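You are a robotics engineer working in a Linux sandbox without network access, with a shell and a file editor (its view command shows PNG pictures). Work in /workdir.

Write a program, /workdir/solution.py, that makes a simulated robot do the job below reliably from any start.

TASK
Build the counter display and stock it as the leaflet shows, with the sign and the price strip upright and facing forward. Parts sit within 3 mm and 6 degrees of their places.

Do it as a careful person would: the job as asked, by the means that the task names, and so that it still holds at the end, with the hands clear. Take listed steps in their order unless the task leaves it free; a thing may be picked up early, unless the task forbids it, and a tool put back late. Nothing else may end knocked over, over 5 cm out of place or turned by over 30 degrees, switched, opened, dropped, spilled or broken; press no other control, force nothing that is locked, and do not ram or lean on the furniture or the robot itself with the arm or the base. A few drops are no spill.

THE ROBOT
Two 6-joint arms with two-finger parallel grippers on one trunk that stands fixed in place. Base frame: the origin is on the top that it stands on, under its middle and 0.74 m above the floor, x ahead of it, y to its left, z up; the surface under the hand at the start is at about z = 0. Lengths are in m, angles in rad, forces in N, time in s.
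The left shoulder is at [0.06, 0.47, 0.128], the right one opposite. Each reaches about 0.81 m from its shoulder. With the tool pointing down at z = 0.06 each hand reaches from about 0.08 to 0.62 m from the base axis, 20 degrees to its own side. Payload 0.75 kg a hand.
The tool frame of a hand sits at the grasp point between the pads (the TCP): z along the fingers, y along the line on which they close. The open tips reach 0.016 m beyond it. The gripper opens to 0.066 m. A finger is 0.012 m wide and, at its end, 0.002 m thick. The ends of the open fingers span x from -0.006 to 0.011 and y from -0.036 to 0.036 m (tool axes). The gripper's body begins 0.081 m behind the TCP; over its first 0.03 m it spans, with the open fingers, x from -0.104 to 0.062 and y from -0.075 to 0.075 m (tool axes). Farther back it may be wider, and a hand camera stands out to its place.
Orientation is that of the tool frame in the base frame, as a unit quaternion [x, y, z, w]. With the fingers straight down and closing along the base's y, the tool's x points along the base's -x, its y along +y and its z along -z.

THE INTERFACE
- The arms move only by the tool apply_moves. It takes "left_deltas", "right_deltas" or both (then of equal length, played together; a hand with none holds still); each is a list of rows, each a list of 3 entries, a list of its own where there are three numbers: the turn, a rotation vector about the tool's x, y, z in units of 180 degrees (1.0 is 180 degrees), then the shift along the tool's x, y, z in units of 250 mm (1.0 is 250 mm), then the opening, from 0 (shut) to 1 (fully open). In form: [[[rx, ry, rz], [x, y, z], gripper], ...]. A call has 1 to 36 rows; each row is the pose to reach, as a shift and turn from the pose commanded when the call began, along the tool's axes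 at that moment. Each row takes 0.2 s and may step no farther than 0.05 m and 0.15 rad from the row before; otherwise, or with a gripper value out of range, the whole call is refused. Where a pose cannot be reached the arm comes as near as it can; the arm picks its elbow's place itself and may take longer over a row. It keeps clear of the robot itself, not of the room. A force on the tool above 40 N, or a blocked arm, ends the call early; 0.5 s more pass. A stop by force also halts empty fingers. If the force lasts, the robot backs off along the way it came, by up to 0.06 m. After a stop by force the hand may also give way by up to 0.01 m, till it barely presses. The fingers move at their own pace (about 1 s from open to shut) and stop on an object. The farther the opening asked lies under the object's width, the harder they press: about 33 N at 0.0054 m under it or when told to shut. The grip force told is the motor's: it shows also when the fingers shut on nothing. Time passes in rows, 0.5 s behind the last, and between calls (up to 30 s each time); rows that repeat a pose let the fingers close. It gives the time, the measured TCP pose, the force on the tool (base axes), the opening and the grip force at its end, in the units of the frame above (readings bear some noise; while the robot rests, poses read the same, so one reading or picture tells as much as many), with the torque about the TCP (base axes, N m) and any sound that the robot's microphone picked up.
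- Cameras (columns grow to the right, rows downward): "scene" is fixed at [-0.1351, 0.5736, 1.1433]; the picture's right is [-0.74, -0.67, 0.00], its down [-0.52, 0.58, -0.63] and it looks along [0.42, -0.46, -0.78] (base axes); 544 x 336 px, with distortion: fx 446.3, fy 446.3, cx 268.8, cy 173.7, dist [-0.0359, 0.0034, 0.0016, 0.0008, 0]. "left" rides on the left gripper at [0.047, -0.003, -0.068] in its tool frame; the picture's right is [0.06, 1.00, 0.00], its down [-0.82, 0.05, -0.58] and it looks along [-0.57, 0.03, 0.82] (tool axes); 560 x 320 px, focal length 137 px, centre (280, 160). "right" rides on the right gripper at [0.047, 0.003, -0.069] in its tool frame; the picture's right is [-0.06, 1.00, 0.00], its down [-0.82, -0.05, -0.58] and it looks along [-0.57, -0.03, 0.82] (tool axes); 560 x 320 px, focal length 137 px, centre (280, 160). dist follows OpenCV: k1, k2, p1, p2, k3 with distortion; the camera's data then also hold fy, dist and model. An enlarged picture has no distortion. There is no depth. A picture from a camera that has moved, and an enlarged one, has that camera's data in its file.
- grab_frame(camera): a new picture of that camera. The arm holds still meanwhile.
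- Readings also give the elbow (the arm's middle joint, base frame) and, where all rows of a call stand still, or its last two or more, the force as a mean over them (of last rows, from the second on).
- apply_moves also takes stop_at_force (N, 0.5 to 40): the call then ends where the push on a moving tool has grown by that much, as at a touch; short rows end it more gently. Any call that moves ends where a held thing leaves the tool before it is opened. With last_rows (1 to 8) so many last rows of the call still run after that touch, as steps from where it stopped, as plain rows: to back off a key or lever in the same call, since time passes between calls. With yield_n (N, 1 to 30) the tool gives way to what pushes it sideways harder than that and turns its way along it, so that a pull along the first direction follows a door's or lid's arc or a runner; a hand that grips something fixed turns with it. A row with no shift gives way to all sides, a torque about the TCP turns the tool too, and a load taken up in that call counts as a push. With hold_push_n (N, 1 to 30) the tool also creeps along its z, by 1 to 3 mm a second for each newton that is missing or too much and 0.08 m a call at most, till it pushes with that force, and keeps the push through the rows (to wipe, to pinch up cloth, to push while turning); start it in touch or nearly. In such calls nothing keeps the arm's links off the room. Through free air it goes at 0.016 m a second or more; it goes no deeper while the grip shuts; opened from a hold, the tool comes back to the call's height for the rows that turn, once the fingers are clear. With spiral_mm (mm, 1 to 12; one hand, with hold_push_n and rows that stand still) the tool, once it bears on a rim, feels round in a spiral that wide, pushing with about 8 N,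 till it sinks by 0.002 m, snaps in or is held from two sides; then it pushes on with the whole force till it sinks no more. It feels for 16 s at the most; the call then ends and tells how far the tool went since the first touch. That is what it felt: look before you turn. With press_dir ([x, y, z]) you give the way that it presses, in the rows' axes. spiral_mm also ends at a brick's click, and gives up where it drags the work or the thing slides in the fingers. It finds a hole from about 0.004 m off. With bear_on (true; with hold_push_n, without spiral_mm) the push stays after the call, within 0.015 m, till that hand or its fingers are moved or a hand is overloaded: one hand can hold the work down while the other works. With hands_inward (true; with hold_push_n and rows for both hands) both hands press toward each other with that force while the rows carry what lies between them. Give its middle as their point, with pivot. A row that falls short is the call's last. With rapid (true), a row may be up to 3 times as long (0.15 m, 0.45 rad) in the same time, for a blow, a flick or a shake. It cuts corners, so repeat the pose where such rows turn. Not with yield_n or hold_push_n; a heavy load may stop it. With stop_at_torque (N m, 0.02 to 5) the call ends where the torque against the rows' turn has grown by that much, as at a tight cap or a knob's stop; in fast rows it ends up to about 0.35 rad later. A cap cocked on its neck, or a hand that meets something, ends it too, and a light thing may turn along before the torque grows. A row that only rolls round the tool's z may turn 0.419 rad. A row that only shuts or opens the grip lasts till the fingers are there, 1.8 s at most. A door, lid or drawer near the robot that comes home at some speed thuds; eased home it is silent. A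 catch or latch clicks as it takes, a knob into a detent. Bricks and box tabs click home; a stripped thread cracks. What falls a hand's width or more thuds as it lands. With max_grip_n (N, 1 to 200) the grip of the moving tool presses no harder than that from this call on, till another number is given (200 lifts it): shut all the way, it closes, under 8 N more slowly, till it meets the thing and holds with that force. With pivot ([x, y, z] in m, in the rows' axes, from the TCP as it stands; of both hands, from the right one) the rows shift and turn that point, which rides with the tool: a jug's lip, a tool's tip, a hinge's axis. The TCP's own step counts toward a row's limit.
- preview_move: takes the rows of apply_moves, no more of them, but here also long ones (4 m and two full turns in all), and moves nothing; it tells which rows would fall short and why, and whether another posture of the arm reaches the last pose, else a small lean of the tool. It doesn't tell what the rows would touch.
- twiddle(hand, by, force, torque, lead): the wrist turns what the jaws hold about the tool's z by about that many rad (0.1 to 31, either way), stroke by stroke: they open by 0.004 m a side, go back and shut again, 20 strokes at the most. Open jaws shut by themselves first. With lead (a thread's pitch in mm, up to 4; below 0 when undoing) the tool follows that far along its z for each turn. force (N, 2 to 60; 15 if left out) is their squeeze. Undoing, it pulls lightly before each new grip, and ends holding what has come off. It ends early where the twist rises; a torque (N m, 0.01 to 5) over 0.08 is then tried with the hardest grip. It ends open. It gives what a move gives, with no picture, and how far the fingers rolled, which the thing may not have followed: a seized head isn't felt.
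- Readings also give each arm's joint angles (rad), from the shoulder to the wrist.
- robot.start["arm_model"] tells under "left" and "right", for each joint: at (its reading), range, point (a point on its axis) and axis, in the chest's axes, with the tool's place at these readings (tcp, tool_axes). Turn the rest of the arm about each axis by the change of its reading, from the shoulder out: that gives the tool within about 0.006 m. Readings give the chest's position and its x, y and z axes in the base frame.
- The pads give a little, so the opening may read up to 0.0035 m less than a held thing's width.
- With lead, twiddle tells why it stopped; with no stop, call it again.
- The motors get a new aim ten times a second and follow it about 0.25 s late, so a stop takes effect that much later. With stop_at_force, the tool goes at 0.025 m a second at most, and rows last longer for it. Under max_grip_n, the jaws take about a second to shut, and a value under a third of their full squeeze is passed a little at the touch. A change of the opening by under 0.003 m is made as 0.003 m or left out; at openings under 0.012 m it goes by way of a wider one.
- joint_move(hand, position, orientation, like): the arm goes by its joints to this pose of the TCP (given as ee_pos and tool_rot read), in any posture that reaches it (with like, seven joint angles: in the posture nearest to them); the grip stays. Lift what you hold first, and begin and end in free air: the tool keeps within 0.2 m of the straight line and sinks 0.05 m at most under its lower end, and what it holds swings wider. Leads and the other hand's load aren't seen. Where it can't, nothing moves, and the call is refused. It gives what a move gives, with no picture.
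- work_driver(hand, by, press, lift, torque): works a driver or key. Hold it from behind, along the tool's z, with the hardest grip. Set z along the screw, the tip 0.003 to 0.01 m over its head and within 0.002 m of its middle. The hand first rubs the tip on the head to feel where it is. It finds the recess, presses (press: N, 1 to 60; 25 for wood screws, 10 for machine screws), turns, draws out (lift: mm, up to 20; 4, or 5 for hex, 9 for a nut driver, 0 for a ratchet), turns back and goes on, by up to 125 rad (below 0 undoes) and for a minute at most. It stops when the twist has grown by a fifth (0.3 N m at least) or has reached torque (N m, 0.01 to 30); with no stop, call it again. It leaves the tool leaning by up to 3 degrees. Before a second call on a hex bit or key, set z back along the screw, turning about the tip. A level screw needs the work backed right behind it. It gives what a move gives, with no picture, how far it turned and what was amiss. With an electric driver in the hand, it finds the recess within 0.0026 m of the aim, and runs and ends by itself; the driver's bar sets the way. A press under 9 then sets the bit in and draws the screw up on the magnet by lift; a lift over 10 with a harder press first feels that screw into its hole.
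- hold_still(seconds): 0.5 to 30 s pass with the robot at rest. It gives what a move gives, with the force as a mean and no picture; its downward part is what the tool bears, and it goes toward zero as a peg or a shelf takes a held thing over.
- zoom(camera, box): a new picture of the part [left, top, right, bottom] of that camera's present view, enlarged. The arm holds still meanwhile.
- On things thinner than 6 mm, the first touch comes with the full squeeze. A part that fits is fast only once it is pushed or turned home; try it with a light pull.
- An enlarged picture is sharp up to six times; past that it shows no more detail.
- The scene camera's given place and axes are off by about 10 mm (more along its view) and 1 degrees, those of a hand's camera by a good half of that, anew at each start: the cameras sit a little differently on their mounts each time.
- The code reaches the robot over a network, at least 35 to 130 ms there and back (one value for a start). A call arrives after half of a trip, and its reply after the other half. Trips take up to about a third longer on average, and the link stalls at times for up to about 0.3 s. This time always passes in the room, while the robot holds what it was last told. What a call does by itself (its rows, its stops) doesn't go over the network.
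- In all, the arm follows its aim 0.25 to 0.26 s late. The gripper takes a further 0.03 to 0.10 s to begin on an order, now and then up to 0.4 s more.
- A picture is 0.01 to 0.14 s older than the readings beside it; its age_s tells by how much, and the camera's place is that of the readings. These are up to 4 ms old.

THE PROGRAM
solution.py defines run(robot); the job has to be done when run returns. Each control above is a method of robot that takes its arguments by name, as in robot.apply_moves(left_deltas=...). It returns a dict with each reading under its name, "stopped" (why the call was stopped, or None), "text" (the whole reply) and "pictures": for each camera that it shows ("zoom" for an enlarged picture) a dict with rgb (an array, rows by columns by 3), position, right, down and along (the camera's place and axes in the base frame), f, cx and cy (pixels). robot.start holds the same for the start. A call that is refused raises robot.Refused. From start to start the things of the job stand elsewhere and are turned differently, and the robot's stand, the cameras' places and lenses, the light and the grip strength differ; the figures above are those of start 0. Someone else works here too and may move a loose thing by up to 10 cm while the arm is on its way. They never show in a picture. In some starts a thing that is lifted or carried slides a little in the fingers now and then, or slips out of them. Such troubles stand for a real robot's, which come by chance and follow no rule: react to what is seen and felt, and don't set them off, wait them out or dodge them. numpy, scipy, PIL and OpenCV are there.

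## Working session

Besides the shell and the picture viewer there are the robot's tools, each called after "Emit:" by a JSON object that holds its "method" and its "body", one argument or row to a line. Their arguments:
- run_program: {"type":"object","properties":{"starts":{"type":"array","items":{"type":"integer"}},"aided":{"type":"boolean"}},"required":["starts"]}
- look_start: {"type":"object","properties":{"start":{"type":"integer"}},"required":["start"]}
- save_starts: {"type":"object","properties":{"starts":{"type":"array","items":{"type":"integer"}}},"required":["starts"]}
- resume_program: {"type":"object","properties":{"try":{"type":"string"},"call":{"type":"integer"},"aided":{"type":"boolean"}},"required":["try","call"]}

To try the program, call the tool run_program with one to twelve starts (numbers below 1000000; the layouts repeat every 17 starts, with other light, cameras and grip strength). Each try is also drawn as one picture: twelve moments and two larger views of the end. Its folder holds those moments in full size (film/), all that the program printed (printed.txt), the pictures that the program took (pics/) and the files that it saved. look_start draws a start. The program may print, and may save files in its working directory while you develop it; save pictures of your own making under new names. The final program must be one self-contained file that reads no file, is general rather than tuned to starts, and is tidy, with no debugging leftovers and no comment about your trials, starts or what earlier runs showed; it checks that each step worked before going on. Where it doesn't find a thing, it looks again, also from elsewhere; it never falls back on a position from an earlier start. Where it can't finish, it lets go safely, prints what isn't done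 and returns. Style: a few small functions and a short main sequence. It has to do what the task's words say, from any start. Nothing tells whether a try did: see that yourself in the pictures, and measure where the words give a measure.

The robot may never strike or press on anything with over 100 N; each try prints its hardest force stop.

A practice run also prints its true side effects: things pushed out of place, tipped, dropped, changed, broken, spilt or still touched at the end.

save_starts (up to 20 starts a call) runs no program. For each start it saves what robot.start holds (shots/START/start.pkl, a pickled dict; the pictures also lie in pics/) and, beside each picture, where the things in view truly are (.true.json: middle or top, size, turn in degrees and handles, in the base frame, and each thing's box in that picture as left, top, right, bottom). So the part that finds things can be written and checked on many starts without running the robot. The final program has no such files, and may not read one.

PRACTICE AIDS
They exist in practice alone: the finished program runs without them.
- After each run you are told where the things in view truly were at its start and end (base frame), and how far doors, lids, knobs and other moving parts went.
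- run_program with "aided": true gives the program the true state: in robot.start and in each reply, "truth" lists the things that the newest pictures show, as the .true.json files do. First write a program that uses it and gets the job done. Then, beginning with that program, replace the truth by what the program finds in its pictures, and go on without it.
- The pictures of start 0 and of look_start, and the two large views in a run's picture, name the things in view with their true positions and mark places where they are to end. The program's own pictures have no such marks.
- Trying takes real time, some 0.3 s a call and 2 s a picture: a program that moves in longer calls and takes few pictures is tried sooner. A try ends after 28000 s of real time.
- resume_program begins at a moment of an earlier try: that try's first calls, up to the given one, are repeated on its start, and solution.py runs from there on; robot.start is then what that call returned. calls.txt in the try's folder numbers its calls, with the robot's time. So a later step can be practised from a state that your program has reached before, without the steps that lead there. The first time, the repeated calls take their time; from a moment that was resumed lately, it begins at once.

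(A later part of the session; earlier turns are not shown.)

```bash
cd /workdir && cat src/7_job.py src/dev.py build.py
```

```text
# ---------------------------------------------------------------- handling the parts

CLEAR, HOVER, GAPE = 0.05, 8 * MM, 16 * MM
SLIDE = spread(np.array([6, 0.3, 6]), np.array([0.5, 10, 0.5]))


def station(arm, T, rise, opening, obstacles):
    """What it costs to bring the tool straight down to a pose; infinite where that can't be done."""
    postures = []
    for height in np.linspace(rise, 0, 4):
        postures.append(arm.joints(raised(T, height)))
        if not allowed(postures[-1]) or np.abs(postures[-1] - postures[0]).max() > 1:
            return np.inf
    gap = min(obstacles.gap(arm.balls(q, opening)) for q in postures)
    return np.inf if gap < -1.5 * MM else max(map(strain, postures)) + 2 * max(0, 1 - gap / 0.008) ** 2


def best_turn(arm, thing, T, grasp, opening, obstacles):
    """The cost of the grasp with the thing at that pose, and which of the thing's alike turns is best for it."""
    rise = max(CLEAR, thing.depth + 0.025)
    costs = [station(arm, T @ turn @ grasp, rise, opening, obstacles) for turn in thing.alike]
    return min(costs), thing.alike[np.argmin(costs)]


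def heights(thing, seat):
    """How far each point of the thing's foot is above where it belongs."""
    foot = thing.shape.points[thing.shape.points[:, 2] < 0.1 * MM]
    return (apply(thing.T, foot) - apply(seat, foot))[:, 2]


def aside(thing, seat):
    """How far the thing stands beside that place, however it may lean."""
    spine = np.outer(np.linspace(0, 2, 5), thing.shape.centre)
    return norm((apply(thing.T, spine) - apply(seat, spine))[:, :2], axis=1).min()


def sits(thing, seat):
    return aside(thing, seat) < 2.7 * MM and np.abs(heights(thing, seat)).max() < 4.5 * MM


class Builder(Surveyor):
    """Takes the parts to their seats."""

    def seat_of(self, thing):
        """Where the thing's seat now is, going by what bears it."""
        shifts = [np.zeros(3)] * (not thing.supports)
        for support in thing.supports:
            points, rim = support.shape.points, thing.seat[:3, 3] + [0, 0, thing.depth]
            touch = np.clip(apply(inv(support.seat), rim), points.min(0), points.max(0))
            shifts.append(apply(support.T, touch) - apply(self.plinth.T @ support.seat, touch))
        return pose(np.mean(shifts, 0) * [1, 1, 0]) @ self.plinth.T @ thing.seat

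    def plan(self, thing, start, end):
        """The cheapest way to move the thing between two poses with one grasp: its cost, the arm, the grasp, and
        the turn of the thing to which the grasp applies."""
        plans, itself = [(np.inf,)], Obstacles([Body(raised(np.eye(4), 1), thing.shape)])
        for arm in self.arms:
            obstacles = self.obstacles(arm, alone=True, without=thing)
            for grasp in thing.grasps:
                if itself.gap(hand_balls(raised(grasp.T, 1), 0)[-len(GRIPPER):]) > -3 * MM:
                    leave, _ = best_turn(arm, thing, raised(end, thing.drop), grasp.T, grasp.width + 4 * MM, obstacles)
                    if leave < np.inf:
                        take, turn = best_turn(arm, thing, start, grasp.T, grasp.width + GAPE, obstacles)
                        plans.append((grasp.cost + take + leave, arm, grasp, turn))
        return min(plans, key=lambda plan: plan[0])

    def stopovers(self, thing):
        """Places where the thing can stand for a while: a side's free slot, or clear spots of the table."""
        if thing.shape is SIDE:
            slots = [self.seat_of(side) for side in self.things[:2] if side is not thing]
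            yield from (T for T in slots if all(aside(side, T) > 0.02 for side in self.things[:2] if side.found))
        elif len(thing.alike) > 1:
            obstacles = self.obstacles(self.arms[0], alone=True, without=thing)
            for _ in range(400):
                T = self.plinth.T @ pose((*RANDOM.uniform((-0.25, -0.3), (0.2, 0.15)), 0)) @ RANDOM.choice(thing.rests[0])
                if obstacles.distances(apply(T, thing.shape.points[::5])).min() > 0.025:
                    yield T

    def next_leg(self, thing):
        """The plan for the thing's next move, and where that ends if not at its seat."""
        direct = self.plan(thing, thing.T, self.seat_of(thing))
        legs = [(direct[0], direct, None)]
        for count, T in enumerate(itertools.islice(self.stopovers(thing), 40)):
            if min(leg[0] for leg in legs) < 3.5 + 0.2 * count:
                break
            first = self.plan(thing, thing.T, T)
            if first[0] < np.inf:
                legs.append((1 + first[0] + self.plan(thing, T, self.seat_of(thing))[0], first, T))
        cost, plan, stop = min(legs, key=lambda leg: leg[0])
        if cost == np.inf:
            raise Trouble(f'neither arm can take the {thing.name} to its place')
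        print('==', thing.name, plan[1].name, round(cost, 2), 'direct', round(direct[0], 2), 'tilt', round(np.degrees(np.arcsin(-plan[2].T[2, 0]))), (apply(plan[2].T, PINCH) / MM).round(), None if stop is None else stop[:3, 3].round(3))  #dev
        return *plan[1:], stop

    def pick(self, arm, thing, grasp):
        """Comes down on the thing in steps, looking before each, and lifts it."""
        self.park(self.other(arm))
        self.travel(arm, raised(thing.T @ grasp.T, CLEAR))
        arm.jaws(grasp.width + GAPE)
        for height, reaches in ((0.022, (10, 6, 3, 1.5, 1)), (0, (3, 1.5, 1))):
            before, view = thing.T, self.look(arm, thing.points(5))
            share, _ = fit([view], {thing: ON_TABLE}, [thing], self.bodies(), reaches)
            print('pick look', round(share[thing], 2), dev_gap(before, thing.T))  #dev
            dev_show(self, [view], [thing], 'pick')  #dev
            if share[thing] < 0.35:
                thing.put(before, thing.parent)
                raise Trouble(f'the {thing.name} is not where it was')
            arm.go(raised(thing.T @ grasp.T, height), 0.012)
        arm.settle(thing.T @ grasp.T)
        arm.jaws(0)
        print('grip', arm.width, dev_gap(thing.T @ grasp.T, arm.T))  #dev
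        if abs(arm.width + 1.2 * MM - grasp.width) > 2 * MM:
            raise Trouble(f'the fingers did not close on the {thing.name}')
        off = untwist(inv(thing.T @ grasp.T) @ arm.T) * [1, 0, 1, 0, 1, 0]
        thing.home, thing.grip = thing.T, grasp.width
        thing.put(arm.T @ inv(grasp.T @ twist(off)), arm)
        arm.go(raised(arm.T, thing.depth + 0.025), 0.01)
        self.fit_held(thing, [self.look(arm, thing.points(5))])

    def watch(self, holder, thing):
        """Brings the free arm's camera to where it sees the held thing's foot broadside, and from another side than
        the holder's camera."""
        arm, foot, choices = self.other(holder), thing.T[:3, 3], []
        low = RANDOM.permutation(thing.points()[thing.shape.points[:, 2] < 0.03])[:40]
        length = np.linalg.svd(low - low.mean(0))[2][0] * (not thing.round)
        own = foot - (holder.T @ holder.eye)[:3, 3]
        for T, view in self.viewpoints(arm, [foot], (0.18, 0.33), (25, 80), 1500):
            way = foot - view.camera.T[:3, 3]
            angles = norm(np.cross(way, own)) / norm(way) / norm(own) * (1 - 0.9 * (way @ length / norm(way)) ** 2)
            shown = [view.shows(points, self.bodies()).mean() for points in (low, self.plinth.points(20))]
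            choices.append((shown[0] * shown[1] ** 0.5 * angles / norm(way) ** 0.3, T))
        self.visit(arm, choices)

    def fit_held(self, thing, views, around={}):
        """Finds how the thing sits in the fingers, along with the bodies and cameras around it; tries other turns
        and slides between the fingers if the first fit is poor."""
        arm = thing.parent
        pinch = Body(arm.T @ pose(PINCH))
        thing.put(thing.T, pinch)
        start, sought, results = (pinch.local, thing.local), [body for body in around if body.shape], []
        before = {b: b.local for b in sought}  #dev
        up, along = arm.T[2, :3], np.cross(arm.T[2, :3], (0, 1, 0))
        nudges = [pose(turn=ry(a * DEG)) for a in (0, 7, -7, 15, -15, 25, -25)] + [pose(-10 * MM * up)]
        for nudge in nudges + [pose(slide * MM * along) for slide in (12, -12, 24, -24)]:
            pinch.local, thing.local = start[0] @ nudge, start[1]
            share, _ = fit(views, around | {pinch: SLIDE, thing: LOOSE}, [thing, *sought], self.bodies(),
                           (9, 6, 4, 2.5, 1.5, 1))
            results.append((share[thing] - 0.06 * bool(results), thing.T, [share[body] for body in sought]))
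            print('  held', len(results) - 1, dev_gap(start[0] @ start[1], thing.T), *[f"{getattr(b, 'name', 'plinth')} {share[b]:.2f} {dev_gap(before[b], b.local) if b is self.plinth else ''}" for b in share])  #dev
            around, sought = {}, []
            if share[thing] > 0.6:
                break
        share, T, _ = max(results, key=lambda result: result[0])
        thing.put(T, arm)
        dev_show(self, views, [thing, *before])  #dev
        if share < 0.2 or np.median(results[0][2] or 1) < 0.3:
            raise Trouble(f'the {thing.name} or the display is not where it should be')

    def inspect(self, thing, arms):
        """Pictures of the thing and the display, and the cameras and bodies whose poses they are to settle."""
        views, foot = [], thing.points()[thing.shape.points[:, 2] < 0.04]
        for arm in arms:
            views.append(self.look(arm, np.vstack([self.plinth.points(5), thing.points(5)])))
            if thing.shape.radius < 0.1:
                views.append(self.look(arm, np.vstack([foot, foot - [0, 0, HOVER + 5 * MM]]), views[-1].camera))
        built = {t: LOOSE for t in self.things if t.done and not t.round}
        return views, {view.camera: CAMERA for view in views} | {self.plinth: ON_TABLE / 4} | built

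    def peck(self, arm, thing, seat, rim, wide):
        """Tries the opening lightly, a little to one side or the other, till the thing sinks in."""
        for _ in range(3):
            T = pose(np.r_[RANDOM.normal(0, wide, 2), 0]) @ seat
            arm.go(raised(T, rim + 3 * MM) @ inv(thing.local), 0.005)
            above = dev_gap(raised(seat, rim), thing.T)  #dev
            arm.go(raised(T, rim - 4 * MM) @ inv(thing.local), 0.003, free=False)
            print('peck', above, dev_gap(raised(seat, rim), thing.T))  #dev
            if heights(thing, seat).mean() < rim - 2 * MM:
                return True
        return False

    def insert(self, arm, thing, seat):
        """Works the thing down into its place, with both cameras telling how far it has got."""
        pushed = False
        for attempt in range(10):
            self.fit_held(thing, *self.inspect(thing, self.arms))
            height = heights(thing, seat()).max()
            print('heights', (heights(thing, seat()).min() / MM).round(1), (height / MM).round(1), dev_gap(seat(), thing.T))  #dev
            if height < thing.drop + 2 * MM and aside(thing, seat()) < (1.3 + 0.2 * attempt) * MM:
                return
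            rim = min(height, thing.depth) if pushed else thing.depth
            pushed = height < rim - 2 * MM or self.peck(arm, thing, seat(), rim, min(attempt, 4) * 0.12 * MM)
            if pushed:
                arm.go(raised(seat(), thing.drop - 1 * MM) @ inv(thing.local), 0.004, free=False)
        raise Trouble(f'the {thing.name} does not go in')

    def place(self, thing, spot):
        """Sets the held thing down at the pose that `spot` gives, lets go, and sees where it has come to rest."""
        arm = thing.parent
        cost, turn = best_turn(arm, thing, raised(spot(), thing.drop), inv(thing.local), thing.grip,
                               self.obstacles(arm, alone=True))
        if cost == np.inf:
            raise Trouble(f'the {thing.name} can not be set down as it is held')
        front = pose(self.plinth.T[:3, 0] * -thing.ahead)
        self.park(self.other(arm))
        self.travel(arm, front @ front @ raised(spot() @ turn, thing.depth + 0.025) @ inv(thing.local))
        self.fit_held(thing, [self.look(arm, thing.points(5))])
        arm.go(front @ raised(spot() @ turn, thing.depth + HOVER) @ inv(thing.local), 0.008)
        self.watch(arm, thing)
        self.insert(arm, thing, lambda: spot() @ turn)
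        arm.jaws(thing.grip + 5 * MM)
        thing.put(spot(), self.plinth)
        arm.rise(CLEAR)
        arm.jaws(OPEN)
        views, around = self.inspect(thing, self.arms)
        share, _ = fit(views, around | {thing: 2 * LOOSE}, [thing, *[body for body in around if body.shape]],
                       self.bodies(), (8, 5, 3, 1.5, 1))
        print('left', round(share[thing], 2), dev_gap(spot(), thing.T))  #dev
        dev_show(self, views, list(share))  #dev
        if share[thing] < 0.3:
            raise Trouble(f'the {thing.name} did not stay where it was put')

    def install(self, thing):
        """Brings the thing to its seat, by way of another place where one grasp will not do."""
        for _ in range(4):
            if not thing.found:
                raise Trouble(f'the {thing.name} has not been found')
            if thing.parent in self.arms:
                stop = None if thing.troubles % 2 else thing.home
            else:
                arm, grasp, turn, stop = self.next_leg(thing)
                thing.put(thing.T @ turn, thing.parent)
                self.pick(arm, thing, grasp)
            self.place(thing, lambda: self.seat_of(thing) if stop is None else stop)
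            thing.done = sits(thing, self.seat_of(thing))
            if thing.done:
                return
        raise Trouble(f'the {thing.name} does not come to sit right')

    def back_off(self):
        """After trouble: notes what has left the fingers, and raises the hands clear."""
        reply = self.robot.hold_still(seconds=1)
        for arm in self.arms:
            arm.read(reply)
            for thing in self.held_by(arm):
                if arm.width < (thing.grip - 1.2 * MM) / 2:
                    thing.put(None)
                    thing.found = False
            if not self.held_by(arm):
                arm.jaws(arm.width + 8 * MM)
            if arm.T[2, 3] < 0.23:
                arm.rise(0.06)
            if not self.held_by(arm):
                arm.jaws(OPEN)

    def to_do(self):
        """The parts that are still to be tried, one in a hand first."""
        things = [t for t in self.things if not t.done and t.troubles < 5 and all(s.done for s in t.supports)]
        return sorted(things, key=lambda thing: thing.parent not in self.arms)

    def build(self):
        while self.to_do():
            thing = self.to_do()[0]
            try:
                self.install(thing)
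            except Trouble:
                thing.troubles += 1
                raise

    def finish(self):
        """Puts back what a hand still holds, and takes the hands away."""
        for arm in self.arms:
            for thing in self.held_by(arm):
                attempt(self.place, thing, lambda: thing.home)
        for arm in self.arms:
            attempt(self.park, arm)


def attempt(step, *arguments):
    """Runs a step; tells whether it worked, and prints why if not."""
    try:
        step(*arguments)
        return True
    except Trouble as trouble:
        print('Trouble:', trouble)
        return False


def run(robot):
    job = Builder(robot)
    if any(attempt(job.get_ready) for _ in range(3)):
        for _ in range(20):
            if attempt(job.survey) and attempt(job.build):
                break
            attempt(job.back_off)
            dev_trouble(job)  #dev
        job.finish()
    for thing in job.things:
        if not thing.done:
            print(f'Not done: the {thing.name} is not in its place.')


import pickle, builtins, time, traceback
np.set_printoptions(precision=3, suppress=True, linewidth=200)
DEV = dict(shots=0, t0=time.time(), log=None)
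def print(*a, **k):
    if DEV['log']: builtins.print('%4d' % (time.time() - DEV['t0']), *a, **k, file=DEV['log'], flush=True)
    if not DEV['log'] or str(a[0]).startswith(('Not', 'Trouble', 'CRASH')): builtins.print(*a, **k)
def dev_gap(A, B):
    x = untwist(inv(A) @ B)
    return '[%.1f %.1f %.1f | %.1f %.1f %.1f]' % (*(x[:3] / MM), *(x[3:] / DEG))
def dev_draw(cell, view, sought, reach=1):
    im = cv2.resize(np.ascontiguousarray(view.rgb[..., ::-1]), None, fx=2, fy=2, interpolation=cv2.INTER_CUBIC)
    for body in sought:
        index, uv, *_ = view.outline(body, cell.bodies())
        for u in uv: cv2.circle(im, (int(2 * u[0]), int(2 * u[1])), 2, (0, 0, 255), -1)
        _, _, pixels, normal = view.edges(body, cell.bodies(), reach * MM)
        for u in pixels: cv2.circle(im, (int(2 * u[0]), int(2 * u[1])), 1, (0, 255, 0) , -1)
    return im
def dev_views(views):
    return [dict(png=cv2.imencode('.png', v.rgb)[1], f=v.f, c=v.centre, T=v.camera.T, cam=id(v.camera), white=v.white, balls=v.balls) for v in views]
def dev_show(cell, views, sought, tag='fit', **more):
    every = (cell.plinth, *cell.things)
    pickle.dump(dict(views=dev_views(views), poses=[b.T if b.local is not None else None for b in every], sought=[every.index(b) for b in sought],
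                     done=[t.done for t in cell.things], fixtures={k: b.T for k, b in cell.fixtures.items()}, **more), open('%03d%s.pkl' % (DEV['shots'], tag), 'wb'))
    print('      #%03d%s' % (DEV['shots'], tag)); DEV['shots'] += 1
def dev_survey(cell, views):
    dev_show(cell, views, [], 'survey', truth=cell.robot.start.get('truth'), base=[a.base.T for a in cell.arms], errors=[a.errors for a in cell.arms])
def dev_located(cell, views):
    for t in cell.things:
        if not t.done: print('  at', t.name, (apply(inv(cell.plinth.T) @ t.T, t.shape.centre).round(3), 'up %.2f' % t.T[2, 2]) if t.found else 'NOT FOUND')
    print('  leaflet', (inv(cell.plinth.T) @ cell.fixtures['leaflet'].T)[:2, 3].round(3))
def dev_trouble(cell):
    r = cell.robot.grab_frame(camera='scene')
    for t in r.get('truth', ()): print('   truth', t['name'], t['centre'], t['yaw'], t['tilt'], t['foot_top_z'])
def dev_truth(cell, truth):
    names = {'right side': 'stepped side', 'left side': 'stepped side', 'white board': 'white step board', 'green board': 'green step board', 'price strip': 'yellow price strip', 'sign': 'blue header sign', 'spray': 'sealed spray'}
    pool = sorted(truth, key=lambda t: t['centre'][0] if t['name'] == 'stepped side' else 0.3 * t['centre'][0] - t['centre'][1])
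    P = [t for t in pool if t['name'] == 'display plinth'][0]
    W = cell.plinth.T @ inv(pose((*P['centre'][:2], 0), rz((P['yaw'] + 90) * DEG)))
    out = {}
    for thing in cell.things:
        name = names.get(thing.name, thing.name.replace(' jar', ' balm jar'))
        t = next((t for t in pool if t['name'] == name), None)
        if t is None: continue
        pool.remove(t)
        T = pose((*t['centre'][:2], round(t['foot_top_z'][0], 3) if t['foot_top_z'][0] < 0.002 else 0.004), rz((t['yaw'] + 90) * DEG))
        if 'side' in name: T = T @ pose((0.004, 0, 0))
        out[thing] = W @ T
    return out
dev_run = run
def run(robot):
    DEV['log'] = open('log.txt', 'w')
    try: dev_run(robot)
    except Exception: print('CRASH', traceback.format_exc()[-900:])
    finally: pickle.dump(DEV.get('moves'), open('dev.pkl', 'wb'))
"""python3 build.py [extra files in src] ; 'final' strips the dev lines"""
import sys,glob,re
final='final' in sys.argv
extra=[a for a in sys.argv[1:] if a!='final']
files=sorted(glob.glob('src/[0-9]_*.py'))+([] if final else ['src/dev.py'])+['src/%s.py'%e for e in extra]
s=''.join(open(f).read() for f in files)
if final: s=''.join(l for l in s.splitlines(True) if not l.rstrip().endswith('#dev'))
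open('solution.py','w').write(s); compile(s,'solution.py','exec'); print(len(s.splitlines()),'lines')
```

```bash
cd /workdir && python3 build.py && (time timeout 550 python3 - 13 < fake.py) 2>&1 | tail -40; cat tmp/f1.py; cat fake.py
```

```text
1305 lines
START 13
== right side left 2.58 direct inf tilt -20 [ 8.  0. 60.] [0.331 0.085 0.006]
== right side right 1.51 direct 1.51 tilt -30 [-20.   0.  28.] None
== left side left 0.0 direct 0.0 tilt 0 [ 8.  0. 60.] None
== white board right 0.32 direct 0.32 tilt 0 [ 0.  0. 10.] None
== green board right 0.4 direct 0.4 tilt -5 [ 0.  0. 10.] None
== price strip left 1.51 direct 1.51 tilt 0 [ 0.  0. 34.] None
== sign left 0.28 direct 0.28 tilt -40 [ 0.  0. 76.] None
== spray left 0.16 direct 0.16 tilt -30 [ 0.  0. 28.] None
== spray left 0.77 direct 0.77 tilt -40 [ 0.  0. 28.] None
== spray right 0.45 direct 0.45 tilt -30 [ 0.  0. 28.] None
== spray right 0.33 direct 0.33 tilt -30 [ 0.  0. 28.] None
== red jar right 0.33 direct 0.33 tilt -20 [ 0.  0. 25.] None
== orange jar left 1.17 direct 1.17 tilt -30 [ 0.  0. 25.] None
== teal jar right 0.57 direct 0.57 tilt -20 [ 0.  0. 25.] None
Trouble: neither arm can take the purple jar to its place
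Trouble: neither arm can take the purple jar to its place
Trouble: neither arm can take the purple jar to its place
Trouble: neither arm can take the purple jar to its place
Trouble: neither arm can take the purple jar to its place
Not done: the purple jar is not in its place.
calls 383 rows 4926 cpu 361

real	6m1.339s
user	11m47.655s
sys	0m1.958s
import sys
src=open('fake.py').read(); exec(src[:src.index("for n in sys.argv")])
for n in map(int,sys.argv[1:]):
    f=Fake(n); job=Builder(f); job.find_plinth(); job.unseen=False
    tr=dev_truth(job,f.start['truth'])
    job.fixtures['rack']=Body(job.plinth.T @ pose((0, 0.285, 0)), RACK)
    L=[t for t in f.start['truth'] if t['name']=='display leaflet'][0]
    job.fixtures['leaflet']=job.fixtures['leaflet end']=Body(pose((*L['centre'][:2],0),rz((L['yaw']+90)*DEG))@pose((-0.0965,0,0)),LEAFLET)
    for t,T in tr.items(): t.put(T); t.found=True
    out=[]
    for t in job.things:
        if t in tr:
            t0=time.time(); d=job.plan(t,t.T,job.seat_of(t))
            out.append('%s %s%.1f'%(t.name[:3],d[1].name[0] if len(d)>1 else '',d[0]))
        t.put(job.seat_of(t),job.plinth); t.done=True
    builtins.print(n,' | '.join(out))
"""offline kinematic dry run: python3 fake.py start..."""
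import sys,json,time,pickle
exec(open('solution.py').read())
class Fake:
    class Refused(Exception): pass
    def __init__(s,n):
        s.start=pickle.load(open(f'shots/{n}/start.pkl','rb')); s.calls=0; s.rows=0
        tr={}
        for c in ('scene','left','right'):
            for t in json.load(open(f'shots/{n}/pics/000_{c}.true.json'))['things']: tr[t['name'],tuple(t['centre'])]=t
        s.start['truth']=list(tr.values()); s.A={h:Arm(s,h) for h in ('left','right')}; s.w={h:0.066 for h in s.A}; s.cmd={h:a.q.copy() for h,a in s.A.items()}
    def reply(s):
        r=dict(s.start); r['text']=''
        for h,a in s.A.items():
            q=s.cmd[h]; T=a.forward(q); r[h+'_ee_pos']=T[:3,3]; r[h+'_tool_rot']=Rotation.from_matrix(T[:3,:3]).as_quat(); r[h+'_joint angles']=np.insert(q,2,0); r[h+'_grip_width']=s.w[h]
        return r
    def apply_moves(s,**k):
        s.calls+=1
        for h,a in s.A.items():
            if h+'_deltas' in k:
                T=a.forward(s.cmd[h]); last=np.eye(4); s.rows+=len(k[h+'_deltas'])
                for r,x,g in k[h+'_deltas']:
                    D=twist(np.r_[np.array(x)*.25,np.array(r)*np.pi]); d=untwist(inv(last)@D); last=D
                    assert norm(d[:3])<0.05 and norm(d[3:])<0.15,d
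                s.cmd[h]=a.joints(T@D); s.w[h]=g*0.066 if g>0 else s.held
        return s.reply()
    def joint_move(s,hand,like,**k): s.cmd[hand]=np.delete(like,2); return s.reply()
    def hold_still(s,seconds): return s.reply()
    def grab_frame(s,camera):
        if camera=='scene': return {}
        a=s.A[camera]; T=a.forward(s.cmd[camera])@a.mount
        return {'pictures':{camera:dict(s.start['pictures'][camera],position=T[:3,3],right=T[:3,0],down=T[:3,1],along=T[:3,2])}}
    def zoom(s,camera,box): return {'pictures':{'zoom':s.grab_frame(camera)['pictures'][camera]}}
def fit(views,free,sought,bodies,reaches=()): return {b:1.0 for b in sought},np.eye(6*len(free))*1e-8
def dev_show(*a,**k): pass
CUR={}
def search(shape,rests,views):
    job=CUR['job']; tr=job.robot.start['truth']
    if shape is PLINTH:
        P=[t for t in tr if t['name']=='display plinth'][0]; return [(pose((*P['centre'][:2],0)),1.0)]
    if shape is LEAFLET: return [(None,0)]
    return [(T,1.0) for t,T in dev_truth(job,tr).items() if t.shape is shape]
_init=Builder.__init__
def init(self,robot):
    _init(self,robot); CUR['job']=self
    for a in self.arms: a.trail=lambda q: np.zeros((2,6))
Builder.__init__=init
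_pick=Builder.pick
def pick(self,arm,thing,grasp): self.robot.held=grasp.width-0.0012; return _pick(self,arm,thing,grasp)
Builder.pick=pick
def print(*a,**k):
    if str(a[0]).startswith(('==','visit','Trouble','Not','!')): builtins.print(*a,**k)
for n in sys.argv[1:]:
    f=Fake(int(n)); t=time.time(); builtins.print('START',n)
    dev_run(f)
    builtins.print('calls',f.calls,'rows',f.rows,'cpu %.0f'%(time.time()-t))
```

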